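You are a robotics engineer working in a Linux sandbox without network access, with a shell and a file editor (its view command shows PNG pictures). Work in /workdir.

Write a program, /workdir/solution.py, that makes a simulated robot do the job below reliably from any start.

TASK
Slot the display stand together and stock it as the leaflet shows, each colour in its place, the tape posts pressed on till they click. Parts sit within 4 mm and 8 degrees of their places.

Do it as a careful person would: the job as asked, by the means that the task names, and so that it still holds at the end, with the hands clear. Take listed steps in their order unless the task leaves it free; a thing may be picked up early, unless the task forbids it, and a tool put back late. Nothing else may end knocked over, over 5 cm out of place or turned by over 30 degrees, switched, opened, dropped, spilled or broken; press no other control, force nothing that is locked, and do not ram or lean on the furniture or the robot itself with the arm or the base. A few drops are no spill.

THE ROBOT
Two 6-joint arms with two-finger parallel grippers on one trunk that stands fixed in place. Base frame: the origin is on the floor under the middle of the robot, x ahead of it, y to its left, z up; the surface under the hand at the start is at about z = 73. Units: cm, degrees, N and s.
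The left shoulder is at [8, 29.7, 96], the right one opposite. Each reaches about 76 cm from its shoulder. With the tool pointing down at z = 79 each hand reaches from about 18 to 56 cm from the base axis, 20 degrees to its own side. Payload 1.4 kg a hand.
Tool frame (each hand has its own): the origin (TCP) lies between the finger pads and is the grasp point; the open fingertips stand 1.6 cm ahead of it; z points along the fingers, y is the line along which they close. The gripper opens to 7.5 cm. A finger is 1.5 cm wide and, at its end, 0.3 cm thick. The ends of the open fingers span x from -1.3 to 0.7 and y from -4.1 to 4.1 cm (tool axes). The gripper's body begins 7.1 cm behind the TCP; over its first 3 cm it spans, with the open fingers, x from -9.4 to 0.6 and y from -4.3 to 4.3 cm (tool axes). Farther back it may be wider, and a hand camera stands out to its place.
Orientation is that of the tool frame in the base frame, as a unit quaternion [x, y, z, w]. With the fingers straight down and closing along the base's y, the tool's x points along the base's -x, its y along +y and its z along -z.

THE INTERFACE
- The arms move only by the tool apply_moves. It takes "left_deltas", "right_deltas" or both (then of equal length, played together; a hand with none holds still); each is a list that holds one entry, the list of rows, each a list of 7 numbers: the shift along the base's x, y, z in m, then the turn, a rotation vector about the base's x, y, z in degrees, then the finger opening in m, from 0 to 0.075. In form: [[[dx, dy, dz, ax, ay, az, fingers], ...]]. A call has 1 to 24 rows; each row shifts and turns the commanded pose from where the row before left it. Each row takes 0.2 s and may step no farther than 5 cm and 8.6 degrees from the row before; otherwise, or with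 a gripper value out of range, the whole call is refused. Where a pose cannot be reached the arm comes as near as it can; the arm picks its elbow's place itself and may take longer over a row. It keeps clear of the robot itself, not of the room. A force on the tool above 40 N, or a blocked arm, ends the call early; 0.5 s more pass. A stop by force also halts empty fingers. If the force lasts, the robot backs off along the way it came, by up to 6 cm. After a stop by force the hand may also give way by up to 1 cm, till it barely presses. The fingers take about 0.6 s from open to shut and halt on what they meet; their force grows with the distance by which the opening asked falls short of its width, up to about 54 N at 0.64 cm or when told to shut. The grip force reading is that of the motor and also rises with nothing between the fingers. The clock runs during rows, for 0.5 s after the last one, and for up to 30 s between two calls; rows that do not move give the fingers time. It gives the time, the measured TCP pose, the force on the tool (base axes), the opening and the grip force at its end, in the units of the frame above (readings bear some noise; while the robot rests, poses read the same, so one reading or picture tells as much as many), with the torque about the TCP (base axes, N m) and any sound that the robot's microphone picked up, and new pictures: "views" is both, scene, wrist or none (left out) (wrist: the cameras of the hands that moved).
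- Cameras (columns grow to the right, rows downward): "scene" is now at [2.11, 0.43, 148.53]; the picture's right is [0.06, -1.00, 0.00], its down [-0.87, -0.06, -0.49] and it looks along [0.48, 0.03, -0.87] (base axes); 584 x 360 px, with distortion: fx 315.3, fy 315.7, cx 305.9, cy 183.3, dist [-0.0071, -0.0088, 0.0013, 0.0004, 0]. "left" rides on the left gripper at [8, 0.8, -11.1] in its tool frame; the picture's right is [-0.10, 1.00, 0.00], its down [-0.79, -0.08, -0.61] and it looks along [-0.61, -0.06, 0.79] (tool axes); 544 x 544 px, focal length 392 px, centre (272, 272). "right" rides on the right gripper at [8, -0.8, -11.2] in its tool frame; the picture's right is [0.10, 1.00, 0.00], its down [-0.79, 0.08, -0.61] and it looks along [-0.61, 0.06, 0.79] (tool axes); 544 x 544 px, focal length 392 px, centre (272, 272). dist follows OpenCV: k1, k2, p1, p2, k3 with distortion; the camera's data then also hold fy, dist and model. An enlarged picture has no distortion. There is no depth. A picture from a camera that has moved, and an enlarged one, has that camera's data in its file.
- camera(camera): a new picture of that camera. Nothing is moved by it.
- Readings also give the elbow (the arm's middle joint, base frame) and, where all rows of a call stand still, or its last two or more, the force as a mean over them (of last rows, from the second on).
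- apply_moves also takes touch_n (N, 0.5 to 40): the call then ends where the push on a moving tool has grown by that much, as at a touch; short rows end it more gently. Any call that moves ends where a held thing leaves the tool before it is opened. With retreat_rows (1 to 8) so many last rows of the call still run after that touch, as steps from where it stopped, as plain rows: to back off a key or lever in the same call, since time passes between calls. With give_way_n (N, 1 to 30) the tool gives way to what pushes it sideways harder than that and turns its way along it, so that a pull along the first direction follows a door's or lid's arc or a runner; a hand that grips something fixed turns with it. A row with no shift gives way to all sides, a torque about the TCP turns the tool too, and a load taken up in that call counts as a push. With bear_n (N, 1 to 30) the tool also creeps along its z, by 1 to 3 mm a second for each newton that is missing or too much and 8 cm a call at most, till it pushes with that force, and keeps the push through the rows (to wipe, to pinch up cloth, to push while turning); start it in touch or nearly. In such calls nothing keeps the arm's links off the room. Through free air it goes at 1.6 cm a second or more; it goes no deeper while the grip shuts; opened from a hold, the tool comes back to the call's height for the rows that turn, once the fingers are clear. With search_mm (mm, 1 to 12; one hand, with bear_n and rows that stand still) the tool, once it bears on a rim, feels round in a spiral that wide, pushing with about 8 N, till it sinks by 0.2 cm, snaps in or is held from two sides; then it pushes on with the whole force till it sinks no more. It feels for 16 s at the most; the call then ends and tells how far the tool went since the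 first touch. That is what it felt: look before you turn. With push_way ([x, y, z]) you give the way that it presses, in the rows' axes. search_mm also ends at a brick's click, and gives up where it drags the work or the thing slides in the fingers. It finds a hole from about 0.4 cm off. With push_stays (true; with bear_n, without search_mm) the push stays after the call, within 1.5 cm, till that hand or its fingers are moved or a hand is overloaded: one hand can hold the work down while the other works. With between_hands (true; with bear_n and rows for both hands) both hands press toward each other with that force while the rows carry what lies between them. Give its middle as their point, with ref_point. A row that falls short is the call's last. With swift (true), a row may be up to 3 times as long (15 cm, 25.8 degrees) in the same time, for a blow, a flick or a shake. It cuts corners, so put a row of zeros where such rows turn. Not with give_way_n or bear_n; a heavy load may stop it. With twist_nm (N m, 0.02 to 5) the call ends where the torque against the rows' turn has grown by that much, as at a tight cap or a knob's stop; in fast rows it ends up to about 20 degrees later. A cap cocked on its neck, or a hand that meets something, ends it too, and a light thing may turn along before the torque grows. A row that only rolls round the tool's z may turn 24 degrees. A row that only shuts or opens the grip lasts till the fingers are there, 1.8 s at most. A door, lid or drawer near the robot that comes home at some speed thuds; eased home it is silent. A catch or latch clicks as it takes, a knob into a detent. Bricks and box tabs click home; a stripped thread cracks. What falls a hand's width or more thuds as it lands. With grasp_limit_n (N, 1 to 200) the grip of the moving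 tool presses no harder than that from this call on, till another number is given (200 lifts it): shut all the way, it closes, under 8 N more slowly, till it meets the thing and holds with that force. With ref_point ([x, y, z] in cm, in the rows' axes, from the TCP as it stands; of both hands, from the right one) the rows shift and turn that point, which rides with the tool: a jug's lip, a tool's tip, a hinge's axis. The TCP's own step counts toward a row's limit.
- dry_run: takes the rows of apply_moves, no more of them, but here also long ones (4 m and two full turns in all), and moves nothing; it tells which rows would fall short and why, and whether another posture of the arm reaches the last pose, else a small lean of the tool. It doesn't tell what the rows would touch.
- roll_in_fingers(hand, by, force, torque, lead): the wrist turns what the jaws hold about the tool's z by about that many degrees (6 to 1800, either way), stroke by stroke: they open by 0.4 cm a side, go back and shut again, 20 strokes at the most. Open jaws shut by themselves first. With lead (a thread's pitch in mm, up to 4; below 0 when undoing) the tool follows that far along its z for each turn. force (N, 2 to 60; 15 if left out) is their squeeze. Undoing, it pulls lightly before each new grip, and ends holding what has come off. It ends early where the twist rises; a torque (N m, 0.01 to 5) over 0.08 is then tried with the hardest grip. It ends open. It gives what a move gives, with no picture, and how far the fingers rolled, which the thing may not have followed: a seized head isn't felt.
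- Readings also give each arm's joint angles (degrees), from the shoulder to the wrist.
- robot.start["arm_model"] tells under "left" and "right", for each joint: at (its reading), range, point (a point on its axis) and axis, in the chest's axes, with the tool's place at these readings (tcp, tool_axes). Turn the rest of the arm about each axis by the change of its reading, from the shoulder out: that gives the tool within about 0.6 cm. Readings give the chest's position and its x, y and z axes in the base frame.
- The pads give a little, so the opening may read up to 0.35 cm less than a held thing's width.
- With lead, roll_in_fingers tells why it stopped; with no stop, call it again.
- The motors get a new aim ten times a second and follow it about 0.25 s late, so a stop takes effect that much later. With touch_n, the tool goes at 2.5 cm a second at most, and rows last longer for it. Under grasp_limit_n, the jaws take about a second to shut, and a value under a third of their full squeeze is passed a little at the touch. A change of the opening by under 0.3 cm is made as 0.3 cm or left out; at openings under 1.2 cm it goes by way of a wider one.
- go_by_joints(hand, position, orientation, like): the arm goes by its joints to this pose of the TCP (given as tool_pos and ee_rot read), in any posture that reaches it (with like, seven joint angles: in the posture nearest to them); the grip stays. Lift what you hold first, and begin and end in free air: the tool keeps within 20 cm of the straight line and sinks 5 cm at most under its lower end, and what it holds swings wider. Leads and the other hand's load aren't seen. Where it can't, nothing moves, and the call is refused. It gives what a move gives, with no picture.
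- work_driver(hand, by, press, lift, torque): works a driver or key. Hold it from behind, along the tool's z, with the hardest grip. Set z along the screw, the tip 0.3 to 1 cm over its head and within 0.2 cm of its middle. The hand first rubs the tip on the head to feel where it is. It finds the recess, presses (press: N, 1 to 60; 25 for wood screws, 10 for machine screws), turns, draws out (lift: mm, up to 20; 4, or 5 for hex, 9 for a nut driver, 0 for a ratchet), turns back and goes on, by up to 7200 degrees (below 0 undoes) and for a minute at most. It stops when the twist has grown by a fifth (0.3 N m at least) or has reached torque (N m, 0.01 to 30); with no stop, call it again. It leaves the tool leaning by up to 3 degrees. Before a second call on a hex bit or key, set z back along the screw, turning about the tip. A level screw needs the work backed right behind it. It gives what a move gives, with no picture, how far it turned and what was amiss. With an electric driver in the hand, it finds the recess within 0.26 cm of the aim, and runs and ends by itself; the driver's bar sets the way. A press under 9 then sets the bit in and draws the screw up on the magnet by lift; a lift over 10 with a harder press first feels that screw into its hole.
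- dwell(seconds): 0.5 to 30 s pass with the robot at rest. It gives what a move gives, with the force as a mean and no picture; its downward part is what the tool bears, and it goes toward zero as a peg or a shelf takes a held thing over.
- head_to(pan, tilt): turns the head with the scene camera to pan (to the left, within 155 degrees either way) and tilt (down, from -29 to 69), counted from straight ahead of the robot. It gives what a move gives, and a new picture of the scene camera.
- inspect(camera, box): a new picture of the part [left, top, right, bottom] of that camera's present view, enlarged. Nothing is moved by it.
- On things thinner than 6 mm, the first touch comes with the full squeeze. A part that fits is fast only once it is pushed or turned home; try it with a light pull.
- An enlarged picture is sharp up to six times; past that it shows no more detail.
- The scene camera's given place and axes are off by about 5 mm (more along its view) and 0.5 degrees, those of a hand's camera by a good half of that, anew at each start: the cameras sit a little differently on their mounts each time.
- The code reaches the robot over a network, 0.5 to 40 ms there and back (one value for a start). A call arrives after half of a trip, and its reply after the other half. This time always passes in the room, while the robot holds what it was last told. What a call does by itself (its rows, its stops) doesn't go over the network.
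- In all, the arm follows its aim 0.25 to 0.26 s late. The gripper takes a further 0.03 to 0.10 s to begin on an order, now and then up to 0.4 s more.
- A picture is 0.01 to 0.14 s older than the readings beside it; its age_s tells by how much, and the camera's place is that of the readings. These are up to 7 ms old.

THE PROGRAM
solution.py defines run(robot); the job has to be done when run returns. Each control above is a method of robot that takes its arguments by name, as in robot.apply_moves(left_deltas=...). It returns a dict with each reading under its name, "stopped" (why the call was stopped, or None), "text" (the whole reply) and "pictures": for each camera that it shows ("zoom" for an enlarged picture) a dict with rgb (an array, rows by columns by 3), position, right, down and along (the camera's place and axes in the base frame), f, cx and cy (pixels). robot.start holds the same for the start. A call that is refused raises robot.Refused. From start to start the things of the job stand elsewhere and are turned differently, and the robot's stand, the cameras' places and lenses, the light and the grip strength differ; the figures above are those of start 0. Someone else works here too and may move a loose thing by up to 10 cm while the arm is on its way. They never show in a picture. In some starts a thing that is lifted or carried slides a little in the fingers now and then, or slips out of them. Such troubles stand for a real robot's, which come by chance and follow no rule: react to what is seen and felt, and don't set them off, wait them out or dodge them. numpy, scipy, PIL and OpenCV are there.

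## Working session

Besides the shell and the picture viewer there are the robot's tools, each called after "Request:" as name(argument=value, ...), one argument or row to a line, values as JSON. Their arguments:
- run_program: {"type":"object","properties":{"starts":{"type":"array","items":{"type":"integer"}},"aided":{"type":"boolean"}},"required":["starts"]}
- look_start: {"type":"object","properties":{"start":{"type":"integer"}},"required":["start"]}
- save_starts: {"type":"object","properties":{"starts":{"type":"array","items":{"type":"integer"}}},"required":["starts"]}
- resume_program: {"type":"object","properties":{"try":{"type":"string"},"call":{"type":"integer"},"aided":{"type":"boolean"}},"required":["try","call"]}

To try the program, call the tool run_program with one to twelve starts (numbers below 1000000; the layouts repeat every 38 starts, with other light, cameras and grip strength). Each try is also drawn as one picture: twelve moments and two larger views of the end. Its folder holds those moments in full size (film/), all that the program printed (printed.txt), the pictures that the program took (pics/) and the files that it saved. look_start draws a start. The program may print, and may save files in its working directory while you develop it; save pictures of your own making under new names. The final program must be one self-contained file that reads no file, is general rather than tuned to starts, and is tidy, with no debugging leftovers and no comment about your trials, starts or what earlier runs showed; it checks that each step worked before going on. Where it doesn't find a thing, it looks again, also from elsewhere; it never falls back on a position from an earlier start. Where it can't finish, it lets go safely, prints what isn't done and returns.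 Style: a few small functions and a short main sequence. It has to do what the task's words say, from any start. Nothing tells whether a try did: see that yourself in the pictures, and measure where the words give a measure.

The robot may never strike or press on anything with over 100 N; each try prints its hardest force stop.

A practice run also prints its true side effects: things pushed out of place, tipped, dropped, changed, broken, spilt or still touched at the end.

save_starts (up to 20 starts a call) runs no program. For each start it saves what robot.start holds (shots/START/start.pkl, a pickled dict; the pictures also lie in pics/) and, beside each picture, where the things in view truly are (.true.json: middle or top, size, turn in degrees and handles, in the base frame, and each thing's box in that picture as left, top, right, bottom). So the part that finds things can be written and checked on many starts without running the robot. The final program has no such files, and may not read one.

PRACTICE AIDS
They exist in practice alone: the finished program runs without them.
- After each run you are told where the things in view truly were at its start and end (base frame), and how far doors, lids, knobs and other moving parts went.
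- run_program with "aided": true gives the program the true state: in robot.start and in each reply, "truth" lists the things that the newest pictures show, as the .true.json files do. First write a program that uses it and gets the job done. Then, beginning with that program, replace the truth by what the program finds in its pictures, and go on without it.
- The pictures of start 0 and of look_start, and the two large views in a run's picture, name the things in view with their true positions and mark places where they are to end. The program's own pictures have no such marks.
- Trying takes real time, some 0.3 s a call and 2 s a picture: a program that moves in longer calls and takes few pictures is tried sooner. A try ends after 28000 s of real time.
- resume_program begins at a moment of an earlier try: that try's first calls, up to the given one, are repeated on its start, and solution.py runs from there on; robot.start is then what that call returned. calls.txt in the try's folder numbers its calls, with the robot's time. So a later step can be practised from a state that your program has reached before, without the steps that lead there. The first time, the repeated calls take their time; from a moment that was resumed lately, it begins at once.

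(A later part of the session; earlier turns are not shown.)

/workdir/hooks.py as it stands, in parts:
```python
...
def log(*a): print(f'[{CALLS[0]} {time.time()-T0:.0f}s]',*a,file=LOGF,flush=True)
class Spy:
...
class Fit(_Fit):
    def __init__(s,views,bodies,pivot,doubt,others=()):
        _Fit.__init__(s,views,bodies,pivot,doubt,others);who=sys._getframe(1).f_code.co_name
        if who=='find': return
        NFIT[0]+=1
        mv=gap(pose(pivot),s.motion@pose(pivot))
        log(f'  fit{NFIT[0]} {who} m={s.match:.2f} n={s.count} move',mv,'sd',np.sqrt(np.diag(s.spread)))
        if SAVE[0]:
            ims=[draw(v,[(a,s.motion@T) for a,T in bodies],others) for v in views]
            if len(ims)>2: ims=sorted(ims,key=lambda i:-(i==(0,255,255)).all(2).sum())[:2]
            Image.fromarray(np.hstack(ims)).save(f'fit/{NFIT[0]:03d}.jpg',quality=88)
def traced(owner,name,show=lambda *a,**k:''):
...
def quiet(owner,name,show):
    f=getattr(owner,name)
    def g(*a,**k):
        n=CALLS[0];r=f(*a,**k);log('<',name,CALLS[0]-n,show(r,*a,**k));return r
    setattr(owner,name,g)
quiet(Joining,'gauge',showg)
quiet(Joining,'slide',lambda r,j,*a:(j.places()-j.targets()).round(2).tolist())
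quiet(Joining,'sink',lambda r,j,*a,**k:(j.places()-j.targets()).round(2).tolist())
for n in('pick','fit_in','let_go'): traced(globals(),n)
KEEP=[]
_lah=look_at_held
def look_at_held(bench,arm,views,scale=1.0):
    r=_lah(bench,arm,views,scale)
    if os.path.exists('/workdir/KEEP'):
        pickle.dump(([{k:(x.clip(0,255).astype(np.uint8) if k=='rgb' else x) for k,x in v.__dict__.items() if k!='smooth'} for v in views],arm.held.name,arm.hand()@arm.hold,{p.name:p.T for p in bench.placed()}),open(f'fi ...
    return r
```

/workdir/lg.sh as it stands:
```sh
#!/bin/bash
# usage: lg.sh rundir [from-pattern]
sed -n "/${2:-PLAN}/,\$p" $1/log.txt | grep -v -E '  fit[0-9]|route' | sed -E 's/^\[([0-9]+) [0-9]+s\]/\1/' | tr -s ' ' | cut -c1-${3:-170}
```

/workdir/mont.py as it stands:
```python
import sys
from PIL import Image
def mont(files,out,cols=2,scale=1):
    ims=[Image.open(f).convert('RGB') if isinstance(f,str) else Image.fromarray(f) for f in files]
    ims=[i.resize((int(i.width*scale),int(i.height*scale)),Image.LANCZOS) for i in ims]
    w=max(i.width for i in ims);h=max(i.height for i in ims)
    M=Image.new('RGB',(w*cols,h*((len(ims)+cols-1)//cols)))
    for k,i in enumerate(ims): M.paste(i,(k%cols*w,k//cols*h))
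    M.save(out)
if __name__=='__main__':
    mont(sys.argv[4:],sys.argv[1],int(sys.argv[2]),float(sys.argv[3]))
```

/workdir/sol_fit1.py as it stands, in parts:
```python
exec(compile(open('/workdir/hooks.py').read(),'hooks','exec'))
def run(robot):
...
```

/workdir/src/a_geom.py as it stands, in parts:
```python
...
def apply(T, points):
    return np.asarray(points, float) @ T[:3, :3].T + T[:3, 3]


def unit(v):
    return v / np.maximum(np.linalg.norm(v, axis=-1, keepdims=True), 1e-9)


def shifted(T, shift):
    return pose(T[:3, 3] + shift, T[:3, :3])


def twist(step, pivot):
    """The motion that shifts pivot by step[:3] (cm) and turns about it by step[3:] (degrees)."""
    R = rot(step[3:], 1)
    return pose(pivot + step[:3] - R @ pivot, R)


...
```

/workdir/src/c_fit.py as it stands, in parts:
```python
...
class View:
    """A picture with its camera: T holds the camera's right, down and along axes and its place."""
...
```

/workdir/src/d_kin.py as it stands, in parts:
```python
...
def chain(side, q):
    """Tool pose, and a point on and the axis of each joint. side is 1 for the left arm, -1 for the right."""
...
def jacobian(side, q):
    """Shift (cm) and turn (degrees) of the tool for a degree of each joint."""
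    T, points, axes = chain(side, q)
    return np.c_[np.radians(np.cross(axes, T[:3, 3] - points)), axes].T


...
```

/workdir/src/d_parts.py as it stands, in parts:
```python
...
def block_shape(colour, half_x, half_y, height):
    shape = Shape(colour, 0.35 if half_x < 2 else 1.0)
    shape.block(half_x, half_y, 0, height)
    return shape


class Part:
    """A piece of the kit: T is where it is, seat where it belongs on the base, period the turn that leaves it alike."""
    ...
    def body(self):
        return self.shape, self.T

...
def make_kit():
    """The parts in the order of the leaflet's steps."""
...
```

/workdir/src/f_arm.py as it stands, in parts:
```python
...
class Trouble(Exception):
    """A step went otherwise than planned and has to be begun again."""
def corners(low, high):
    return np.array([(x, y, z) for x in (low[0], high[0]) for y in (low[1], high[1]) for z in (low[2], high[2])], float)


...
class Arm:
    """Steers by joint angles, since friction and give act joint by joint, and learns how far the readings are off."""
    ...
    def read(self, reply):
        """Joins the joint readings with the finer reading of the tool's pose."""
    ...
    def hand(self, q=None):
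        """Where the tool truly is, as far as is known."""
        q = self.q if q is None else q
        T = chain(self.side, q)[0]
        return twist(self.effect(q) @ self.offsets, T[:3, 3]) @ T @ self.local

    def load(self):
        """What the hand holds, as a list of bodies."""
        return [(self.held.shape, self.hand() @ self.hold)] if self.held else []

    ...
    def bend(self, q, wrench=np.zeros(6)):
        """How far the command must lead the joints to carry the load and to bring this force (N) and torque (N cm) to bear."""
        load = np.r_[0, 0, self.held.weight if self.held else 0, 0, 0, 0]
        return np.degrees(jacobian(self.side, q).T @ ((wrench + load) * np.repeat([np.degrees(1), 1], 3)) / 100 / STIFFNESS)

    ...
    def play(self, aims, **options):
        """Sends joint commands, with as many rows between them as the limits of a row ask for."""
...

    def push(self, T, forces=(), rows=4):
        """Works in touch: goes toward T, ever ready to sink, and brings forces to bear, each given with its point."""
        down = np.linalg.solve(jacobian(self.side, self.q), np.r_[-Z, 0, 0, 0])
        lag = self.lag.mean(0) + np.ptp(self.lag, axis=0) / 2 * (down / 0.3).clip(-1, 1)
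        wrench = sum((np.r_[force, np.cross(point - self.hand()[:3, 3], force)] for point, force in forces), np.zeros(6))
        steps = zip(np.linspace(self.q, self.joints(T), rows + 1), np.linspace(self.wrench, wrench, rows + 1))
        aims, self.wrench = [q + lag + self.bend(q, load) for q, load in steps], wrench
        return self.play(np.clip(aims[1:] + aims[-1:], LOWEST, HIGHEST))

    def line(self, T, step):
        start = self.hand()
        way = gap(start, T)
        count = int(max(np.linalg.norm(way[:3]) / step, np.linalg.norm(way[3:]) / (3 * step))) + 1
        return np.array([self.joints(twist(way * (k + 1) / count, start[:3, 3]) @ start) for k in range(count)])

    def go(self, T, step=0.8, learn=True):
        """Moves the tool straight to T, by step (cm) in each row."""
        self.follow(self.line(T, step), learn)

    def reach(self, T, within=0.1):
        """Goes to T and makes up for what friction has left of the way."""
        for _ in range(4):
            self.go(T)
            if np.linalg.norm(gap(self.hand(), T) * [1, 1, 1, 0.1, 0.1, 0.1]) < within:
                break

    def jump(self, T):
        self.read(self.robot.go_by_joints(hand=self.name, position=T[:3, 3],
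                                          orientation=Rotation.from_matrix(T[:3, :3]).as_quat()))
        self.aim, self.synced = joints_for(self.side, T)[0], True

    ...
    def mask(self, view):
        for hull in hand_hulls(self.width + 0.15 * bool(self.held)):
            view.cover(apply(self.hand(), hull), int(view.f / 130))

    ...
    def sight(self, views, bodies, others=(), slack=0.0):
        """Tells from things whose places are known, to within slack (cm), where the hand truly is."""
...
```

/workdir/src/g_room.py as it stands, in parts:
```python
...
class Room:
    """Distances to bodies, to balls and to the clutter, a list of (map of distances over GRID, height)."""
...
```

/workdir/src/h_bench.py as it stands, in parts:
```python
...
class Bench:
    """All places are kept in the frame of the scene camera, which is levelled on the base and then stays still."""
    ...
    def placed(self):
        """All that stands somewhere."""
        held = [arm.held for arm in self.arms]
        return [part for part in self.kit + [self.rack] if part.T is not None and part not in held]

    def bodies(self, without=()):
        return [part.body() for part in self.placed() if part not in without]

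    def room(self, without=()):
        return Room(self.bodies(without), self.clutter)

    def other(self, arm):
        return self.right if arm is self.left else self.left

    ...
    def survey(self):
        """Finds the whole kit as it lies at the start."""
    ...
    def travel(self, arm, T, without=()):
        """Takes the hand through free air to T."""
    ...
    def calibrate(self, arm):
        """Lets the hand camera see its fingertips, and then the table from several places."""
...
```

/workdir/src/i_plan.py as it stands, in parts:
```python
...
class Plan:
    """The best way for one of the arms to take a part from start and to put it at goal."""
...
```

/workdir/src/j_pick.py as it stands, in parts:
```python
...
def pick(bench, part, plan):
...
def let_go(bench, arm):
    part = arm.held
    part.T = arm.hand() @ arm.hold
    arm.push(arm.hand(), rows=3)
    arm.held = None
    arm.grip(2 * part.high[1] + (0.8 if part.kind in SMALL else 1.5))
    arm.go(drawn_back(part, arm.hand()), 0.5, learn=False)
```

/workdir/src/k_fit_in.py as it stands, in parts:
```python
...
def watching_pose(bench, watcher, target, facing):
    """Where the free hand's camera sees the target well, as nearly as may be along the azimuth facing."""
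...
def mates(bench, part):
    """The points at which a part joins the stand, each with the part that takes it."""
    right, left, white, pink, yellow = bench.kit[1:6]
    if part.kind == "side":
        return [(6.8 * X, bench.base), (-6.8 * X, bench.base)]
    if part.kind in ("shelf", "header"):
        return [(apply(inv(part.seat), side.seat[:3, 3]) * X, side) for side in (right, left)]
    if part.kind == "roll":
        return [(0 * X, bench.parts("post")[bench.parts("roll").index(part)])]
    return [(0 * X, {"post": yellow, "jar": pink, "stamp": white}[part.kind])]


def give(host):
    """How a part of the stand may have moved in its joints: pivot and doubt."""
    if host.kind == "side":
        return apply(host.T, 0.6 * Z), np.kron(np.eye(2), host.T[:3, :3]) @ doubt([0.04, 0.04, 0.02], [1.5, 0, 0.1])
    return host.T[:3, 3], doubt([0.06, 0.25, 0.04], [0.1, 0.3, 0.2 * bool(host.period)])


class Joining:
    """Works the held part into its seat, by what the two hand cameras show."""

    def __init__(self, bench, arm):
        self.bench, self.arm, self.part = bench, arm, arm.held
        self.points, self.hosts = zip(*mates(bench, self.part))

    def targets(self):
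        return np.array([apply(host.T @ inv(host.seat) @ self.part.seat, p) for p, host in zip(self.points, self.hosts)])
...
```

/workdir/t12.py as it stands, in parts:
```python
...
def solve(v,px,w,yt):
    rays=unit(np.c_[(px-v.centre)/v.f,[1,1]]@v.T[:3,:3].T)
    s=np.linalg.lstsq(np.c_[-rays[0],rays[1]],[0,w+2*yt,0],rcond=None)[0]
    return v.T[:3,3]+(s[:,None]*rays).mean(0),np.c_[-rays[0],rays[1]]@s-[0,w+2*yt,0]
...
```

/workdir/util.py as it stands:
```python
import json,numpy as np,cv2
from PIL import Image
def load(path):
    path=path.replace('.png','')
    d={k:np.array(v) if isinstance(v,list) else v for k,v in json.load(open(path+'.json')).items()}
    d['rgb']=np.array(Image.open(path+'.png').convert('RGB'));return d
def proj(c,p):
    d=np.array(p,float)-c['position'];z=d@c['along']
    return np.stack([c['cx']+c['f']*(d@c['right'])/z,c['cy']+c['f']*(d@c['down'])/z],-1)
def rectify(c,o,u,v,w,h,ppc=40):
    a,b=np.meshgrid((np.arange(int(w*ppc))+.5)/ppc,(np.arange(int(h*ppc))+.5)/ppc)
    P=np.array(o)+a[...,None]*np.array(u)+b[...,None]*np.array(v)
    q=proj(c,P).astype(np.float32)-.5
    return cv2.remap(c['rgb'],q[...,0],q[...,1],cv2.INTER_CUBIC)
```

```bash
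cd /workdir; cat runs/028_start19/log.txt
```

```text
[20 6s] pulse 1 
 [[ 0.6   0.7   0.8   0.9   1.    1.1   1.2   1.3   1.4   1.5   1.6   1.7   1.8   1.9   2.    2.1   2.2 ]
 [-0.09  0.07  0.03 -0.    0.   -0.1  -0.01  0.1   0.01 -0.13 -0.07  0.01 -0.    0.01  0.11  0.05  0.02]
 [ 0.05  0.02 -0.    0.01  0.   -0.02  0.12  0.21  0.51  0.5   0.6   0.73  0.28  0.67  0.46  0.75  1.64]
 [-0.06 -0.02  0.   -0.01  0.    0.02 -0.   -0.05  0.02  0.02 -0.12  0.06  0.28 -0.01  0.2  -0.03  0.2 ]
 [ 0.09  0.03  0.   -0.01  0.   -0.03 -0.    0.01 -0.03  0.06  0.05  0.04 -0.03  0.04  0.06  0.11  0.26]
 [-0.11  0.06 -0.    0.    0.    0.    0.04  0.1  -0.04  0.05  0.05  0.05  0.07  0.04  0.17  0.11  0.31]
 [ 0.13 -0.02  0.01 -0.    0.    0.01 -0.02 -0.    0.01  0.   -0.07  0.06  0.   -0.04  0.03  0.02  0.02]]
[38 11s] pulse -1 
 [[ 0.6   0.7   0.8   0.9   1.    1.1   1.2   1.3   1.4   1.5   1.6   1.7   1.8   1.9   2.    2.1   2.2 ]
 [ 0.07 -0.01 -0.02  0.03  0.04  0.05 -0.1  -0.05 -0.11 -0.18  0.03  0.05 -0.19 -0.05 -0.22 -0.26 -0.15]
 [-0.03 -0.01  0.01 -0.01  0.   -0.   -0.   -0.04 -0.08 -0.44 -0.04 -0.54 -0.22 -0.39 -0.26 -0.88 -1.3 ]
 [ 0.01 -0.   -0.01 -0.   -0.   -0.03 -0.01  0.01 -0.04  0.02  0.    0.01 -0.02 -0.02 -0.17  0.05  0.02]
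 [-0.01  0.01 -0.01  0.01 -0.    0.01  0.    0.03  0.02 -0.11 -0.01 -0.12 -0.01 -0.05 -0.02 -0.25 -0.35]
 [ 0.06  0.    0.   -0.01  0.    0.01 -0.05 -0.02  0.   -0.07 -0.05 -0.12 -0.17 -0.07 -0.14 -0.17 -0.4 ]
 [ 0.03 -0.01 -0.01  0.01  0.07 -0.02 -0.05 -0.07 -0.06 -0.15 -0.04 -0.08 -0.08 -0.03 -0.09 -0.24 -0.31]]
[64 17s] ramp 1 
 [[ 0.12  0.16  0.14  0.17  0.26  0.36  0.39  0.38  0.69  0.68  0.7   0.9   0.9   1.    1.06  1.31  1.46  1.46  1.6   1.67  1.75  1.87  1.87  1.95  1.97]
 [ 0.02  0.02  0.05  0.06  0.31  0.32  0.67  0.7   0.97  1.28  1.36  1.36  1.6   1.8   1.8   2.3   2.43  2.59  2.83  2.86  3.39  3.4   3.7   3.94  3.94]
 [-0.01  0.01  0.01  0.12  0.11  0.15  0.17  0.3   0.37  0.38  0.79  0.79  0.81  0.8   1.26  1.27  1.29  1.27  1.32  1.81  1.8   1.8   1.77  1.82  1.86]
 [ 0.03  0.04  0.05  0.    0.08  0.08  0.1   0.08  0.22  0.39  0.5   0.54  0.54  0.62  0.6   0.77  0.9   1.01  0.96  1.01  1.42  1.47  1.6   1.76  1.76]
 [ 0.1   0.12  0.06  0.07  0.17  0.17  0.19  0.14  0.56  0.59  0.55  0.61  0.64  0.85  0.95  1.12  1.24  1.16  1.37  1.44  1.59  1.65  1.66  1.79  1.84]
 [ 0.05  0.07  0.06  0.12  0.21  0.2   0.22  0.27  0.56  0.59  0.56  0.65  0.72  0.8   0.87  1.1   1.33  1.28  1.38  1.53  1.62  1.73  1.73  1.88  1.93]]
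[90 22s] ramp -1 
 [[-0.1  -0.15 -0.19 -0.25 -0.34 -0.34 -0.58 -0.67 -0.67 -0.75 -0.98 -0.98 -1.1  -1.19 -1.2  -1.23 -1.33 -1.52 -1.67 -1.88 -1.99 -1.98 -2.18 -2.19 -2.44]
 [-0.   -0.03 -0.02 -0.04 -0.06 -0.08 -0.5  -0.51 -0.77 -0.94 -1.39 -1.41 -1.5  -1.9  -1.96 -1.94 -2.41 -2.41 -2.91 -2.9  -3.09 -3.12 -3.6  -3.79 -4.28]
 [-0.03 -0.03 -0.06 -0.06 -0.04 -0.05 -0.07 -0.08 -0.11 -0.1  -0.15 -0.36 -0.42 -0.42 -0.69 -0.86 -0.84 -1.06 -1.04 -1.12 -1.13 -1.28 -1.36 -1.41 -1.4 ]
 [ 0.05  0.02  0.05  0.02 -0.17 -0.19 -0.37 -0.39 -0.4  -0.4  -0.66 -0.65 -0.68 -0.83 -0.86 -0.83 -1.07 -1.04 -1.3  -1.31 -1.45 -1.5  -1.57 -1.65 -1.98]
 [-0.06 -0.07 -0.13 -0.19 -0.12 -0.12 -0.19 -0.52 -0.5  -0.66 -0.79 -0.76 -0.87 -1.   -1.07 -1.03 -1.21 -1.26 -1.49 -1.56 -1.71 -1.76 -1.9  -1.92 -2.14]
 [ 0.01  0.05 -0.08 -0.16 -0.1  -0.2  -0.26 -0.39 -0.4  -0.59 -0.85 -0.91 -0.86 -0.95 -1.02 -1.14 -1.18 -1.37 -1.43 -1.57 -1.66 -1.72 -1.86 -1.92 -2.07]]
```

```bash
cd /workdir
python3 - <<'E'
import re
p='/workdir/src/f_arm.py';s=open(p).read()
old=s[s.index('    def push(self'):s.index('    def line(self')]
new='''    def push(self, T, forces=(), rows=4, sway=()):
        """Works in touch: goes toward T, ever ready to sink, and brings forces to bear, each given with its point.

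        Then come the further forces of sway, a list for each row.
        """
        down = np.linalg.solve(jacobian(self.side, self.q), np.r_[-Z, 0, 0, 0])
        lag = self.lag.mean(0) + np.ptp(self.lag, axis=0) / 2 * (down / 0.3).clip(-1, 1)
        goal, wrench = self.joints(T), self.wrench_of(forces)
        steps = list(zip(np.linspace(self.q, goal, rows + 1), np.linspace(self.wrench, wrench, rows + 1)))[1:]
        steps += [(goal, wrench + self.wrench_of(more)) for more in list(sway) + [()]]
        self.wrench = wrench
        return self.play(np.clip([q + lag + self.bend(q, load) for q, load in steps], LOWEST, HIGHEST))

    def wrench_of(self, forces):
        return sum((np.r_[force, np.cross(point - self.hand()[:3, 3], force)] for point, force in forces), np.zeros(6))

    def poise(self, T, miss, tries=16):
        """Runs up to T with all joints, so that friction is alike each time, till miss() comes out below 1."""
        goal, self.wrench = self.joints(T), np.zeros(6)
        J, joints = jacobian(self.side, goal), np.arange(6)
        ahead = min(itertools.product((0, 1), (1,), *[(0, 1)] * 4),
                    key=lambda way: np.linalg.norm(J @ (2 * np.array(way) - 1) * [1, 1, 0, 0.1, 0.1, 0.1]))
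        back = goal - (2 * np.array(ahead) - 1)
        for count in range(tries):
            aims = [back + self.lag[1 - np.array(ahead), joints]] * 2 + list(np.linspace(back, goal, 5) + self.lag[ahead, joints])
            self.play(np.clip(aims + aims[-1:] + self.bend(goal), LOWEST, HIGHEST))
            self.lag[ahead, joints] += (goal - self.q).clip(-0.8, 0.8) / min(count + 1.2, 3)
            if miss() < 1 + count / 8:
                break

    def dip_line(self, point):
        """How the point moves for each cm that the shoulder alone lowers it."""
        _, joints, axes = chain(self.side, self.q)
        way = np.cross(axes[1], point - joints[1])
        return way / -way[2], np.degrees(1 / -way[2])

    def dip(self, point, depth):
        """Lowers the point with the shoulder alone, which keeps it on a known line."""
        rest = (self.aim + self.q + self.lag.mean(0) + self.bend(self.q)) / 2
        aims = np.tile(rest, (5, 1))
        aims[:, 1] = self.aim[1] + np.array([0, 1, 2, 3, 3]) / 3 * depth * self.dip_line(point)[1]
        self.play(aims.clip(LOWEST, HIGHEST))

'''
s=s.replace(old,new)
old=s[s.index('    def reach(self'):s.index('    def jump(self')]
s=s.replace(old,'''    def reach(self, T, within=0.1):
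        """Goes to T and makes up for what friction has left of the way."""
        for _ in range(4):
            self.go(T)
            if np.linalg.norm(gap(self.hand(), T) * [1, 1, 1, 0.1, 0.1, 0.1]) < within:
                break

''')
open(p,'w').write(s)

p='/workdir/src/k_fit_in.py';s=open(p).read()
s=s.replace("return [(6.8 * X, bench.base), (-6.8 * X, bench.base)]","return [(-6.8 * X, bench.base), (6.8 * X, bench.base)]")
s=s[:s.index('class Joining')]+'''# for each kind: the height over its seat at which it meets the stand, the tilt that lets its first point lead, and
# how closely that point has to be aimed along and across the base
JOINTS = {"side": (1.26, 2.5, (0.1, 0.02)), "shelf": (1.0, 1.2, (0.08, 0.02)), "header": (3.8, 0.8, (0.03, 0.03)),
          "post": (1.0, 0, (0.03, 0.03)), "roll": (2.6, 0, (0.03, 0.03)), "jar": (0.6, 0, (0.04, 0.04)),
          "stamp": (0.6, 0, (0.035, 0.035))}


class Joining:
    """Works the held part into its seat, by what the two hand cameras show."""

    def __init__(self, bench, arm):
        self.bench, self.arm, self.part = bench, arm, arm.held
        self.points, self.hosts = zip(*mates(bench, self.part)[::-arm.side if self.part.kind != "side" else 1])
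        self.rim, self.tilt, self.within = JOINTS[self.part.kind]

    def targets(self):
        return np.array([apply(host.T @ inv(host.seat) @ self.part.seat, p) for p, host in zip(self.points, self.hosts)])

    def places(self):
        return apply(self.arm.hand() @ self.arm.hold, self.points)

    def hand_for(self, height, tilt=0.0):
        """The hand's pose with the first point that high over its seat, and the other one raised by tilt."""
        T, targets = self.bench.base.T @ self.part.seat, self.targets()
        T = shifted(T, targets[0] - apply(T, self.points[0]))
        axis = unit(np.cross(targets[-1] - targets[0], Z))
        return twist(np.r_[height * Z, tilt * axis], targets[0]) @ T @ inv(self.arm.hold)

    def gauge(self):
        """Measures how far each point is from its seat."""
        bench, arm, views = self.bench, self.arm, []
        stand = [part.body() for part in bench.kit if part.seated]
        for camera in (arm, bench.other(arm)):
            view = camera.view(self.targets() + corners([-4] * 3, [4] * 3) if self.part.kind in SMALL else None)
            arm.mask(view)
            if any(camera.sight([view], stand, arm.load(), slack) for slack in (0.15, 0.6)):
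                views.append(view)
        if not views:
            raise Trouble("can't see the stand")
        for host in set(self.hosts) - {bench.base}:
            fit = Fit(views, [host.body()], *give(host), bench.bodies([host]) + arm.load())
            host.T = fit.motion @ host.T if fit.match > 0.45 else host.T
        if not look_at_held(bench, arm, views) and not look_at_held(bench, arm, views, 2.5):
            raise Trouble(f"can't see the {self.part.name} in the hand")
        return self.places() - self.targets()

    def aim(self, offset, tries=16):
        """Brings the first point to rest just over the rim, where a dip leads it to its seat, shifted by offset."""
        def miss():
            error = self.places()[0] - self.targets()[0] - offset
            error += (error[2] - self.rim) * self.arm.dip_line(self.places()[0])[0]
            return np.linalg.norm((error @ self.bench.base.T[:3, :2]) / self.within)

        way = self.arm.dip_line(self.places()[0])[0]
        self.arm.poise(shifted(self.hand_for(self.rim, self.tilt), offset - 0.45 * way), miss, tries)

    def bear_down(self, errors, sideways):
        """Presses on the points that are still high, and sways them to and fro with that force."""
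        high = self.places()[errors[:, 2] > errors[:, 2].max() - 0.25]
        angles = np.radians(np.arange(0, 1080, 45) if sideways else [])
        sway = [[(point, self.bench.base.T[:3, :3] @ [np.sin(a * 2 / 3) * 0.8, np.sin(a), 0] * sideways / len(high))
                 for point in high] for a in angles]
        heights = (errors[:, 2] - 0.4).clip(0)
        length = np.linalg.norm(self.targets()[-1] - self.targets()[0]) + 1e-6
        T = self.hand_for(heights[0], np.degrees((heights[-1] - heights[0]) / length))
        self.arm.push(T, [(point, -2.5 * Z / len(high)) for point in high], sway=sway)

    def work_in(self):
        """Bears down for as long as the part sinks, and sways it where it sticks."""
        errors, sideways = self.gauge(), 0.0
        while sideways < 2.7 and np.linalg.norm(errors[0, :2]) < 0.6:
            self.bear_down(errors, sideways)
            before, errors = errors, self.gauge()
            if errors[:, 2].max() < 0.18:
                return True
            sideways = 0.0 if errors[:, 2].sum() < before[:, 2].sum() - 0.25 else max(1.4, sideways + 0.6)
        return False


def fit_in(bench, arm):
    part, joining, watcher = arm.held, Joining(bench, arm), bench.other(arm)
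    bench.travel(arm, joining.hand_for(joining.rim + 2))
    facing = -70 * watcher.side if part.kind == "side" else -(60 if part.kind in SMALL else 15) * watcher.side
    bench.travel(watcher, watching_pose(bench, watcher, joining.targets().mean(0) + joining.rim * Z, facing))
    joining.gauge()
    for attempt in range(6):
        offset = RNG.normal(size=3) * [1, 1, 0] * 0.02 * attempt
        arm.go(joining.hand_for(joining.rim + 1, joining.tilt), 0.4, learn=False)
        joining.aim(offset, 2)
        joining.gauge()
        joining.aim(offset)
        arm.dip(joining.places()[0], joining.places()[0, 2] - joining.targets()[0, 2] - joining.rim + 0.5)
        if joining.work_in():
            return
    raise Trouble(f"the {part.name} won't go in")
'''
open(p,'w').write(s)

p='/workdir/hooks.py';s=open(p).read()
s=s.replace("        if SAVE[0]:\n","        if SAVE[0] and views:\n")
s=s[:s.index("quiet(Joining,'gauge'")]+'''quiet(Joining,'gauge',showg)
quiet(Joining,'aim',lambda r,j,*a:(j.places()-j.targets()).round(2).tolist())
quiet(Joining,'bear_down',lambda r,j,e,f:f'F={f:.1f} '+str((j.places()-j.targets()).round(2).tolist()))
for n in('pick','fit_in','let_go'): traced(globals(),n)
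_lah=look_at_held
def look_at_held(bench,arm,views,scale=1.0):
    r=_lah(bench,arm,views,scale)
    if os.path.exists('/workdir/KEEP'):
        pickle.dump(([{k:(x.clip(0,255).astype(np.uint8) if k=='rgb' else x) for k,x in v.__dict__.items() if k!='smooth'} for v in views],arm.held.name,arm.hand()@arm.hold,{p.name:p.T for p in bench.placed()}),open(f'fit/{NFIT[0]:03d}.pkl','wb'))
    return r
def checkpoint(b):
    st=dict(parts={p.name:(p.T,p.seated) for p in b.kit+[b.rack]},arms=[{k:(v.name if k=='held' and v else v) for k,v in a.__dict__.items() if k!='robot'} for a in b.arms],
            bench={k:v for k,v in b.__dict__.items() if k not in('robot','kit','base','header','rack','left','right','arms','eye')},eye=b.eye.__dict__)
    pickle.dump(st,open(f'ck{CALLS[0]}.pkl','wb'));log('CHECKPOINT',CALLS[0])
def restore(robot,path):
    st=pickle.load(open(path,'rb'));b=Bench.__new__(Bench);b.robot=robot;b.kit=make_kit();b.base,b.header=b.kit[0],b.kit[-1]
    b.rack=Part("rack", block_shape((105, 120, 112), 9, 7.5, 3), 180);b.__dict__.update(st['bench']);b.eye=View.__new__(View);b.eye.__dict__.update(st['eye'])
    for p in b.kit+[b.rack]: p.T,p.seated=st['parts'][p.name]
    b.arms=[]
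    for d in st['arms']:
        a=Arm.__new__(Arm);a.__dict__.update(d);a.robot=robot;a.held={p.name:p for p in b.kit}.get(a.held);b.arms.append(a)
    b.left,b.right=b.arms;CALLS[0]=int(path.split('ck')[-1][:-4]);return b
'''
open(p,'w').write(s)
E
cat > solution.py <<'E'
exec(compile(open('/workdir/hooks.py').read(),'hooks','exec'))
def run(robot):
    b=Bench(Spy(robot));log('survey',b.survey())
    for a in b.arms: log('cal',b.calibrate(a),a.offsets,a.mount[:3,3])
    for part in b.kit[1:6]:
        checkpoint(b)
        S=b.base.T@part.seat
        plan=Plan(b.arms,part,part.T,S,b.room(),Room(b.bodies([part])+[(part.shape,S)],b.clutter));a=plan.arm
        log('PLAN',part.name,a.name,plan.worth,np.degrees(np.arccos(-plan.grasp[2,2])))
        pick(b,part,plan);log('width',a.width)
        fit_in(b,a);let_go(b,a);part.seated=True
    checkpoint(b)
E
python3 -c "exec(open('dev.py').read())"; rm -rf runs/02[0-5]*; du -sh runs; df -h . | tail -1
```

```text
718M	runs
/dev/vda        252G  2.2G   79G   3% /
```

Request:
run_program(
  starts=[21,22],
)

```text
start 21: the program crashed; ended at 372 s after 261 calls; force stops 0; side effects: fs side1 is still touched; picture: runs/029_start21/film.png
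truly, at the start (base frame, cm): stand base middle [44.0, 3.2, 73.9], turned -89.0 degrees; stepped side middle [44.1, 35.9, 83.5], turned -87.0 degrees; stepped side middle [44.4, 30.9, 83.5], turned -87.0 degrees; header sign middle [44.1, 25.9, 76.4], turned 3.0 degrees; stand shelf middle [43.5, -20.5, 73.5], turned -1.0 degrees; stand shelf middle [46.2, -29.0, 73.5], turned 0.0 degrees; stand shelf middle [46.2, -13.0, 74.0], turned 0.0 degrees; washi tape roll middle [30.6, -32.9, 73.7], turned 178.0 degrees; flower stamp middle [25.6, 21.2, 74.2], turned -51.0 degrees; washi tape roll middle [25.2, -21.2, 73.7], turned -166.0 degrees; flower stamp middle [31.0, 36.8, 74.2], turned -75.0 degrees; washi tape roll middle [26.6, 4.4, 73.7], turned 125.0 degrees; flower stamp middle [24.5, 31.2, 74.2], turned -172.0 degrees; glitter jar middle [59.2, 12.3, 74.9], turned 173.0 degrees; glitter jar middle [36.6, 19.4, 74.9], turned 166.0 degrees; glitter jar middle [23.2, 39.0, 74.9], turned 132.0 degrees
truly, at the end (base frame, cm): stand base middle [44.0, 3.2, 73.9], turned -90.0 degrees; stepped side middle [44.1, 35.9, 83.5], turned -87.0 degrees; stepped side middle [44.7, -6.3, 83.5], turned -90.0 degrees; header sign middle [44.1, 25.9, 76.4], turned 3.0 degrees; stand shelf middle [43.5, -20.5, 73.5], turned -1.0 degrees; stand shelf middle [46.2, -29.0, 73.5], turned 0.0 degrees; stand shelf middle [46.2, -13.0, 74.0], turned 0.0 degrees; washi tape roll middle [30.6, -32.9, 73.7], turned 178.0 degrees; flower stamp middle [25.6, 21.2, 74.2], turned -51.0 degrees; washi tape roll middle [25.2, -21.2, 73.7], turned -166.0 degrees; flower stamp middle [31.0, 36.8, 74.2], turned -75.0 degrees; washi tape roll middle [26.6, 4.4, 73.7], turned 125.0 degrees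; flower stamp middle [24.5, 31.2, 74.2], turned -172.0 degrees; glitter jar middle [59.2, 12.3, 74.9], turned 173.0 degrees; glitter jar middle [36.6, 19.4, 74.9], turned 166.0 degrees; glitter jar middle [23.2, 39.0, 74.9], turned 132.0 degrees
Traceback (most recent call last):
  File "solution.py", line 11, in run
    fit_in(b,a);let_go(b,a);part.seated=True
    ~~~~~~^^^^^
  File "hooks", line 35, in g
  File "/workdir/src/k_fit_in.py", line 131, in fit_in
    raise Trouble(f"the {part.name} won't go in")
<run_path>.Trouble: the right side won't go in

start 22: the program crashed; ended at 568 s after 352 calls; force stops 0; side effects: fs shelf0 is still touched; picture: runs/029_start22/film.png
truly, at the start (base frame, cm): stand base middle [46.5, 4.5, 73.9], turned -90.0 degrees; stepped side middle [55.7, 32.4, 83.5], turned -96.0 degrees; stepped side middle [55.2, 27.4, 83.5], turned -96.0 degrees; header sign middle [54.2, 22.5, 76.4], turned -6.0 degrees; stand shelf middle [46.2, -21.0, 73.5], turned 0.0 degrees; stand shelf middle [46.0, -28.7, 73.5], turned -4.0 degrees; stand shelf middle [44.9, -13.0, 74.0], turned 2.0 degrees; washi tape roll middle [29.4, -18.5, 73.7], turned 8.0 degrees; flower stamp middle [28.7, 5.8, 74.2], turned -146.0 degrees; washi tape roll middle [25.7, -33.5, 73.7], turned -145.0 degrees; flower stamp middle [25.9, 32.2, 74.2], turned 21.0 degrees; washi tape roll middle [23.4, -8.3, 73.7], turned 138.0 degrees; flower stamp middle [27.9, 24.8, 74.2], turned 130.0 degrees; glitter jar middle [32.3, 18.3, 74.9], turned -28.0 degrees; glitter jar middle [35.2, 23.4, 74.9], turned 103.0 degrees; glitter jar middle [30.5, -1.7, 74.9], turned -176.0 degrees
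truly, at the end (base frame, cm): stand base middle [48.8, 4.7, 73.9], turned -88.0 degrees; stepped side middle [49.0, 14.6, 83.5], turned -88.0 degrees; stepped side middle [49.9, -5.3, 83.5], turned -88.0 degrees; header sign middle [54.2, 22.5, 76.4], turned -5.0 degrees; stand shelf middle [43.0, 4.2, 78.5], turned 92.0 degrees; stand shelf middle [46.0, -28.7, 73.5], turned -4.0 degrees; stand shelf middle [44.9, -13.0, 74.0], turned 2.0 degrees; washi tape roll middle [29.4, -18.5, 73.7], turned 8.0 degrees; flower stamp middle [28.7, 5.8, 74.2], turned -146.0 degrees; washi tape roll middle [23.4, -8.3, 73.7], turned 138.0 degrees; glitter jar middle [32.3, 18.3, 74.9], turned -28.0 degrees; glitter jar middle [35.2, 23.4, 74.9], turned 103.0 degrees; glitter jar middle [30.5, -1.7, 74.9], turned -176.0 degrees; glitter jar middle [26.5, 12.5, 74.9], turned 144.0 degrees; tape post middle [24.4, -1.4, 74.4], turned 68.0 degrees; tape post middle [30.0, -9.5, 74.4], turned 20.0 degrees
Traceback (most recent call last):
  File "solution.py", line 11, in run
    fit_in(b,a);let_go(b,a);part.seated=True
    ~~~~~~^^^^^
  File "hooks", line 35, in g
  File "/workdir/src/k_fit_in.py", line 131, in fit_in
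    raise Trouble(f"the {part.name} won't go in")
<run_path>.Trouble: the white shelf won't go in
```

```bash
cd /workdir; ./lg.sh runs/029_start21 | head -42; echo; ./lg.sh runs/029_start22 | head -75
```

```text
30 PLAN right side left 0.3251126957427647 29.999999999999993
30 > pick right side
38 width 0.54
38 > fit_in left
43 < gauge 2 [[-0.22, -0.21, 3.31], [-0.22, -0.16, 3.35]] rot [-0.11 -0.15 0.22] 
46 < aim 2 [[0.34, -0.24, 1.94], [0.33, -0.25, 2.57]]
48 < gauge 2 [[0.22, -0.26, 1.91], [0.2, -0.32, 2.53]] rot [-0.17 -2.61 -0.23] 
51 < aim 3 [[-0.03, 0.03, 1.1], [-0.04, -0.02, 1.62]]
54 < gauge 2 [[0.01, 0.02, 1.09], [-0.0, -0.06, 1.57]] rot [ 0.02 -2.04 -0.36] 
55 < bear_down 1 F=0.0 [[-0.12, 0.09, 0.36], [-0.13, 0.06, 0.8]]
57 < gauge 2 [[-0.03, 0.04, 0.42], [-0.04, 0.04, 0.93]] rot [-0.19 -2.12 0.02] 
58 < bear_down 1 F=0.0 [[-0.05, 0.0, 0.06], [-0.06, 0.01, 0.55]]
60 < gauge 2 [[-0.01, 0.02, 0.07], [-0.02, 0.04, 0.59]] rot [-0.38 -2.19 0.07] 
61 < bear_down 1 F=0.0 [[-0.04, 0.02, 0.04], [-0.05, 0.03, 0.37]]
63 < gauge 2 [[-0.02, 0.02, 0.04], [-0.03, 0.06, 0.4]] rot [-0.81 -1.56 0.13] 
65 < bear_down 2 F=1.4 [[0.03, -0.02, 0.06], [0.03, 0.01, 0.16]]
67 < gauge 2 [[0.05, 0.02, 0.05], [0.05, 0.05, 0.25]] rot [-0.34 -0.86 0.13] 
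69 < bear_down 2 F=2.0 [[0.13, 0.07, 0.07], [0.13, 0.1, 0.25]]
71 < gauge 2 [[0.13, 0.03, 0.06], [0.13, 0.09, 0.37]] rot [ 0.12 -1.3 0.25] 
73 < bear_down 2 F=2.6 [[0.07, -0.01, 0.13], [0.07, 0.03, 0.36]]
75 < gauge 2 [[0.09, 0.02, 0.1], [0.09, 0.09, 0.26]] rot [ 0.23 -0.65 0.27] 
78 < aim 2 [[0.18, -0.23, 1.91], [0.16, -0.19, 2.51]]
80 < gauge 2 [[-0.03, -0.32, 1.8], [-0.04, -0.31, 2.16]] rot [-0.28 -1.53 0.07] 
87 < aim 7 [[0.18, -0.2, 1.75], [0.16, -0.16, 2.38]]
90 < gauge 2 [[-0.06, 0.06, 1.18], [-0.07, 0.05, 1.6]] rot [ 0.68 -1.77 -0. ] 
91 < bear_down 1 F=0.0 [[-0.13, 0.05, 0.4], [-0.14, 0.07, 0.81]]
93 < gauge 2 [[-0.05, 0.03, 0.41], [-0.06, 0.07, 0.91]] rot [-0.02 -2.1 0.17] 
94 < bear_down 1 F=0.0 [[-0.06, -0.03, 0.0], [-0.07, 0.02, 0.49]]
96 < gauge 2 [[-0.01, 0.04, 0.06], [-0.02, 0.04, 0.55]] rot [ 0.03 -2.05 0. ] 
97 < bear_down 1 F=0.0 [[-0.06, 0.04, 0.02], [-0.06, 0.04, 0.34]]
99 < gauge 2 [[-0.03, 0.03, 0.06], [-0.03, 0.05, 0.36]] rot [-0.39 -1.28 0.06] 
101 < bear_down 2 F=1.4 [[0.07, 0.07, 0.04], [0.07, 0.09, 0.15]]
103 < gauge 2 [[0.02, 0.01, 0.06], [0.02, 0.05, 0.25]] rot [-0.3 -0.81 0.17] 
105 < bear_down 2 F=2.0 [[0.08, -0.01, 0.06], [0.08, 0.01, 0.27]]
107 < gauge 2 [[0.08, 0.01, 0.03], [0.07, 0.03, 0.27]] rot [-0.24 -1. 0.05] 
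109 < bear_down 2 F=2.6 [[0.09, 0.0, 0.1], [0.08, 0.04, 0.29]]
111 < gauge 2 [[0.07, -0.01, 0.08], [0.07, 0.04, 0.25]] rot [ 0.05 -0.73 0.22] 
114 < aim 2 [[0.35, -0.4, 2.26], [0.34, -0.42, 2.93]]
116 < gauge 2 [[0.25, -0.45, 2.18], [0.24, -0.49, 2.68]] rot [-0.31 -2.1 -0.14] 
122 < aim 6 [[0.34, -0.29, 2.11], [0.32, -0.33, 2.79]]
125 < gauge 2 [[-0.08, 0.04, 0.86], [-0.08, 0.1, 1.17]] rot [ 0.69 -1.28 0.24] 
126 < bear_down 1 F=0.0 [[-0.14, 0.09, -0.04], [-0.15, 0.13, 0.24]]

34 PLAN right side left 0.32683804841222475 29.999999999999993
34 > pick right side
42 width 0.55
42 > fit_in left
48 < gauge 2 [[0.1, -0.17, 1.88], [0.09, -0.19, 2.06]] rot [ 0.11 -0.77 -0.04] 
51 < aim 2 [[0.28, -0.21, 1.89], [0.27, -0.19, 2.52]]
53 < gauge 2 [[0.11, -0.12, 1.87], [0.1, -0.13, 2.46]] rot [ 0.25 -2.46 -0.03] 
60 < aim 7 [[0.07, -0.13, 1.63], [0.05, -0.12, 2.22]]
63 < gauge 2 [[-0.05, 0.03, 0.98], [-0.05, 0.09, 1.39]] rot [ 0.5 -1.74 0.25] 
64 < bear_down 1 F=0.0 [[-0.09, 0.07, 0.12], [-0.1, 0.11, 0.5]]
66 < gauge 2 [[-0.0, 0.04, 0.13], [-0.01, 0.06, 0.61]] rot [ 0.33 -2.04 0.09] 
67 < bear_down 1 F=0.0 [[-0.02, -0.01, -0.03], [-0.02, 0.01, 0.3]]
69 < gauge 2 [[-0.02, 0.04, 0.03], [-0.03, 0.09, 0.29]] rot [ 0.05 -1.1 0.21] 
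70 < bear_down 1 F=0.0 [[-0.02, 0.02, 0.01], [-0.02, 0.09, 0.11]]
72 < gauge 2 [[-0.02, 0.02, 0.02], [-0.02, 0.07, 0.2]] rot [-0.09 -0.74 0.19] 
74 < bear_down 2 F=1.4 [[0.08, 0.01, 0.07], [0.07, 0.04, 0.15]]
76 < gauge 2 [[0.08, 0.02, 0.05], [0.08, 0.07, 0.18]] rot [ 0.56 -0.51 0.21] 
76 > let_go left
79 CHECKPOINT 79
79 PLAN left side left 0.38539598423544064 29.999999999999993
79 > pick left side
88 width 0.55
88 > fit_in left
95 < gauge 2 [[-0.09, -0.12, 2.78], [-0.09, -0.04, 2.69]] rot [0.66 0.37 0.32] 
98 < aim 2 [[0.17, -0.18, 1.77], [0.16, -0.14, 2.34]]
100 < gauge 2 [[0.11, -0.14, 1.88], [0.1, -0.11, 2.42]] rot [ 0.34 -2.29 0.14] 
103 < aim 3 [[0.24, -0.1, 1.69], [0.23, -0.08, 2.26]]
106 < gauge 2 [[-0.06, 0.02, 1.05], [-0.07, 0.07, 1.41]] rot [ 0.07 -1.54 0.22] 
107 < bear_down 1 F=0.0 [[-0.15, -0.04, 0.42], [-0.16, -0.03, 0.73]]
109 < gauge 2 [[-0.06, 0.03, 0.43], [-0.06, 0.08, 0.77]] rot [ 0.18 -1.44 0.22] 
110 < bear_down 1 F=0.0 [[-0.09, 0.0, 0.0], [-0.1, 0.03, 0.31]]
112 < gauge 2 [[-0.05, 0.03, 0.03], [-0.05, 0.08, 0.35]] rot [ 0.22 -1.35 0.19] 
113 < bear_down 1 F=0.0 [[-0.01, 0.11, 0.0], [-0.01, 0.19, 0.17]]
115 < gauge 2 [[-0.04, 0.01, 0.04], [-0.04, 0.13, 0.22]] rot [ 0.43 -0.75 0.49] 
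117 < bear_down 2 F=1.4 [[-0.0, 0.08, 0.04], [-0.0, 0.19, 0.16]]
119 < gauge 2 [[-0.05, 0.03, 0.04], [-0.05, 0.11, 0.12]] rot [ 0.41 -0.3 0.32] 
119 > let_go left
122 CHECKPOINT 122
122 PLAN white shelf right 0.48448802715433953 10.000000000000012
122 > pick white shelf
132 width 4.91
132 > fit_in right
139 < gauge 2 [[0.68, -0.21, 2.37], [0.33, -0.32, 2.46]] rot [0.47 0.09 1.16] right side[0.13 3.37] left side[ 0. -0.19]
142 < aim 2 [[0.02, 0.03, 1.48], [0.13, -0.07, 1.72]]
144 < gauge 2 [[-0.14, -0.32, 1.33], [0.2, -0.44, 1.97]] rot [ 2.23 0.7 -0.92] right side[0.13 3.37] left side[-0.03 -0.51]
146 < aim 2 [[0.18, 0.17, 1.5], [0.2, 0.06, 1.85]]
149 < gauge 2 [[-0.06, -0.19, 0.9], [-0.08, -0.38, 0.36]] rot [-1.51 0.06 0.36] right side[0.06 2.99] left side[ 0.03 -0.1 ]
150 < bear_down 1 F=0.0 [[-0.12, -0.1, 0.69], [-0.11, -0.29, 0.18]]
152 < gauge 2 [[-0.15, -0.29, 0.84], [-0.1, -0.52, 0.14]] rot [-2.01 0.18 0.27] right side[0.03 3.03] left side[ 0.03 -0.09]
153 < bear_down 1 F=0.0 [[-0.1, -0.29, 0.81], [-0.04, -0.52, 0.14]]
155 < gauge 2 [[-0.2, -0.32, 0.86], [-0.1, -0.58, 0.17]] rot [-1.9 0.11 0.18] right side[-0. 2.93] left side[ 0.01 -0.26]
157 < bear_down 2 F=1.4 [[-0.13, -0.19, 0.77], [-0.01, -0.45, 0.17]]
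159 < gauge 2 [[-0.14, 0.2, 0.92], [0.03, 0.03, 0.09]] rot [-2.21 -0.09 -0.18] right side[-0.08 1.74] left side[-0.19 -1.91]
161 < bear_down 2 F=2.0 [[-0.09, 0.16, 0.83], [0.1, 0.0, 0.2]]
163 < gauge 2 [[-0.22, 0.2, 0.98], [0.01, 0.04, 0.06]] rot [-2.4 -0.56 -0.35] right side[-0.12 1.24] left side[-0.24 -2.23]
165 < bear_down 2 F=2.6 [[-0.13, 0.16, 0.89], [0.1, 0.01, 0.15]]
167 < gauge 2 [[-0.32, 0.21, 1.03], [-0.0, 0.06, 0.07]] rot [-2.47 0.11 -0.54] right side[-0.15 0.98] left side[-0.28 -2.46]
170 < aim 2 [[-0.0, 0.2, 1.38], [0.11, 0.05, 1.68]]
172 < gauge 2 [[-0.11, 0.24, 1.41], [0.15, -0.02, 1.69]] rot [ 1.27 0.98 -0.18] right side[-0.18 0.88] left side[-0.18 -2.08]
179 < aim 7 [[0.04, 0.14, 1.41], [0.23, -0.12, 1.66]]
182 < gauge 2 [[-0.26, 0.03, 1.14], [0.13, -0.3, 1.27]] rot [ 1.11 1.04 -0.5 ] right side[-0.14 2.97] left side[-0.2 -2.33]
183 < bear_down 1 F=0.0 [[-0.34, -0.01, 1.07], [0.04, -0.35, 1.1]]
185 < gauge 2 [[-0.25, -0.01, 1.17], [0.13, -0.37, 1.08]] rot [ 0.55 0.98 -0.38] right side[-0.15 3.48] left side[-0.23 -2.6 ]
187 < bear_down 2 F=1.4 [[-0.24, 0.06, 1.19], [0.13, -0.31, 1.07]]
189 < gauge 2 [[-0.31, 0.05, 1.22], [0.14, -0.32, 1.05]] rot [ 0.43 0.67 -0.51] right side[-0.25 2.26] left side[-0.25 -2.78]
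191 < bear_down 2 F=2.0 [[-0.3, 0.07, 1.21], [0.15, -0.29, 1.02]]
193 < gauge 2 [[-0.29, 0.07, 1.24], [0.09, -0.24, 1.05]] rot [ 0.34 0.31 -0.22] right side[-0.3 0.78] left side[-0.26 -2.88]
195 < bear_down 2 F=2.6 [[-0.29, 0.13, 1.25], [0.1, -0.19, 0.96]]
197 < gauge 2 [[-0.21, 0.13, 1.19], [0.14, -0.19, 1.02]] rot [ 0.42 0.27 -0.07] right side[-0.34 0.14] left side[-0.27 -2.92]
200 < aim 2 [[-0.22, 0.03, 1.29], [0.28, -0.29, 1.42]]
202 < gauge 2 [[-0.39, 0.07, 1.21], [0.22, -0.29, 1.21]] rot [ 0.97 1.02 -0.57] right side[-0.3 1.54] left side[-0.26 -2.92]
215 < aim 13 [[0.12, 0.03, 1.37], [0.53, -0.33, 1.5]]
218 < gauge 2 [[-0.43, 0.17, 1.0], [0.12, -0.2, 1.01]] rot [ 0.92 0.35 -0.33] right side[-0.39 0.25] left side[-0.25 -2.87]
219 < bear_down 1 F=0.0 [[-0.48, 0.15, 0.55], [0.08, -0.22, 0.51]]
221 < gauge 2 [[-0.54, 0.21, 0.23], [0.15, -0.19, 1.01]] rot [ 3.33 0.65 -0.65] right side[-0.38 0.38] left side[-0.26 -2.94]
```

```bash
cd /workdir; sed -n '/PLAN white/,$p' runs/029_start22/log.txt | head -34 | cut -c1-200 | tr -s ' '
```

```text
[122 114s] PLAN white shelf right 0.48448802715433953 10.000000000000012
[122 114s] > pick white shelf
[122 114s] route left [[15.0, 54.0, 98.0]] short -0.1 0.0s
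[124 116s] route right [[35.0, -3.0, 89.0], [46.0, -20.0, 78.0]] short -0.1 0.1s
[127 118s] fit57 sight m=0.95 n=453 move [-0.43 -0.31 -0.35 -0.77 0.29 -0.29] sd [0.01 0.01 0.01 0.05 0.07 0.03]
[127 118s] fit58 look_at m=0.99 n=195 move [-0. 0. 0. 0. 0. 0.03] sd [0.01 0. 0. 0. 0. 0.03]
[132 122s] width 4.91
[132 122s] > fit_in right
[132 123s] route right [[39.0, -22.0, 94.0], [36.0, -0.0, 91.0], [41.0, 5.0, 83.0]] short -0.1 0.8s
[135 127s] route left [[22.0, 13.0, 92.0], [27.0, 8.0, 89.0]] short -0.1 0.0s
[138 131s] fit59 sight m=0.83 n=36 move [-0.38 0.26 0.47 0. 0.02 -1.12] sd [0.03 0.08 0.06 0.37 0.11 0.17]
[139 131s] fit60 sight m=0.56 n=390 move [-0.3 0.22 0.09 -1.15 -0.09 0.91] sd [0.03 0.04 0.05 0.09 0.15 0.09]
[139 131s] fit61 gauge m=0.58 n=97 move [-0.08 0.06 -0.09 2.81 0.02 -0.12] sd [0.03 0.02 0.01 0.13 0. 0.09]
[139 131s] fit62 gauge m=0.80 n=198 move [-0. -0.06 -0.01 -0.6 -0. -0.09] sd [0.02 0.01 0.01 0.09 0. 0.07]
[139 131s] fit63 look_at_held m=0.83 n=414 move [-0.06 -0.06 -0. 0.39 0.21 0.01] sd [0.01 0.01 0.01 0.05 0.22 0.04]
[139 131s] < gauge 2 [[0.68, -0.21, 2.37], [0.33, -0.32, 2.46]] rot [0.47 0.09 1.16] right side[0.13 3.37] left side[ 0. -0.19]
[142 134s] < aim 2 [[0.02, 0.03, 1.48], [0.13, -0.07, 1.72]]
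[143 135s] fit64 sight m=0.92 n=25 move [ 0.06 0.41 0.03 -0.23 0.19 0.56] sd [0.06 0.15 0.08 0.49 0.18 0.39]
[144 135s] fit65 sight m=0.51 n=393 move [-0.17 0.35 -0.26 -0.8 -0.16 -0.06] sd [0.03 0.04 0.05 0.1 0.12 0.1 ]
[144 135s] fit66 gauge m=0.42 n=83 move [-0.05 0.05 -0.08 1.73 0.01 -0.06] sd [0.03 0.03 0.01 0.14 0.01 0.09]
[144 135s] fit67 gauge m=0.75 n=183 move [ 0.01 -0.03 0.02 -0.32 -0. -0.09] sd [0.02 0.01 0.01 0.08 0. 0.06]
[144 135s] fit68 look_at_held m=0.78 n=435 move [ 0.04 0.01 0.08 1.05 1.01 -0.12] sd [0.01 0.01 0.01 0.05 0.21 0.05]
[144 135s] < gauge 2 [[-0.14, -0.32, 1.33], [0.2, -0.44, 1.97]] rot [ 2.23 0.7 -0.92] right side[0.13 3.37] left side[-0.03 -0.51]
[146 137s] < aim 2 [[0.18, 0.17, 1.5], [0.2, 0.06, 1.85]]
[148 139s] fit69 sight m=0.93 n=41 move [-0.05 0.02 -0.08 -0.25 0.14 0.14] sd [0.04 0.19 0.11 0.52 0.34 0.18]
[149 139s] fit70 sight m=0.78 n=376 move [ 0.31 -0.32 -0.02 1.97 0.47 -0.88] sd [0.03 0.04 0.04 0.09 0.1 0.09]
[149 139s] fit71 gauge m=0.64 n=83 move [ 0.07 -0.06 0.03 -0.39 -0.01 0.09] sd [0.03 0.03 0.01 0.13 0.01 0.09]
[149 139s] fit72 gauge m=0.86 n=190 move [ 0. 0.06 -0.02 0.41 0. -0.04] sd [0.01 0.01 0.01 0.09 0. 0.07]
[149 139s] fit73 look_at_held m=0.78 n=439 move [-0.02 -0.03 -0.03 -2.04 -0.67 0.49] sd [0.01 0.01 0.01 0.05 0.21 0.05]
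[149 139s] < gauge 2 [[-0.06, -0.19, 0.9], [-0.08, -0.38, 0.36]] rot [-1.51 0.06 0.36] right side[0.06 2.99] left side[ 0.03 -0.1 ]
[150 140s] < bear_down 1 F=0.0 [[-0.12, -0.1, 0.69], [-0.11, -0.29, 0.18]]
[151 141s] fit74 sight m=0.91 n=46 move [-0.01 0.22 -0.04 -0.02 0.32 -0.02] sd [0.04 0.15 0.09 0.51 0.27 0.18]
[152 141s] fit75 sight m=0.83 n=389 move [-0.07 -0.05 0.02 0.1 0.14 0.34] sd [0.02 0.04 0.04 0.08 0.1 0.09]
[152 141s] fit76 gauge m=0.55 n=87 move [ 0.05 -0.03 -0.01 0.04 -0. 0.03] sd [0.03 0.03 0.01 0.13 0. 0.09]
```

```bash
cd /workdir/runs/029_start22/fit; python3 - <<'E'
from PIL import Image
a=Image.open('059.jpg');b=Image.open('060.jpg');c=Image.open('068.jpg')
im=Image.new('RGB',(1088,1088));im.paste(a,(0,0));im.paste(b,(544,0));im.paste(c,(0,544));im.save('/tmp/a.png')
E
```

```text
(no output)
```

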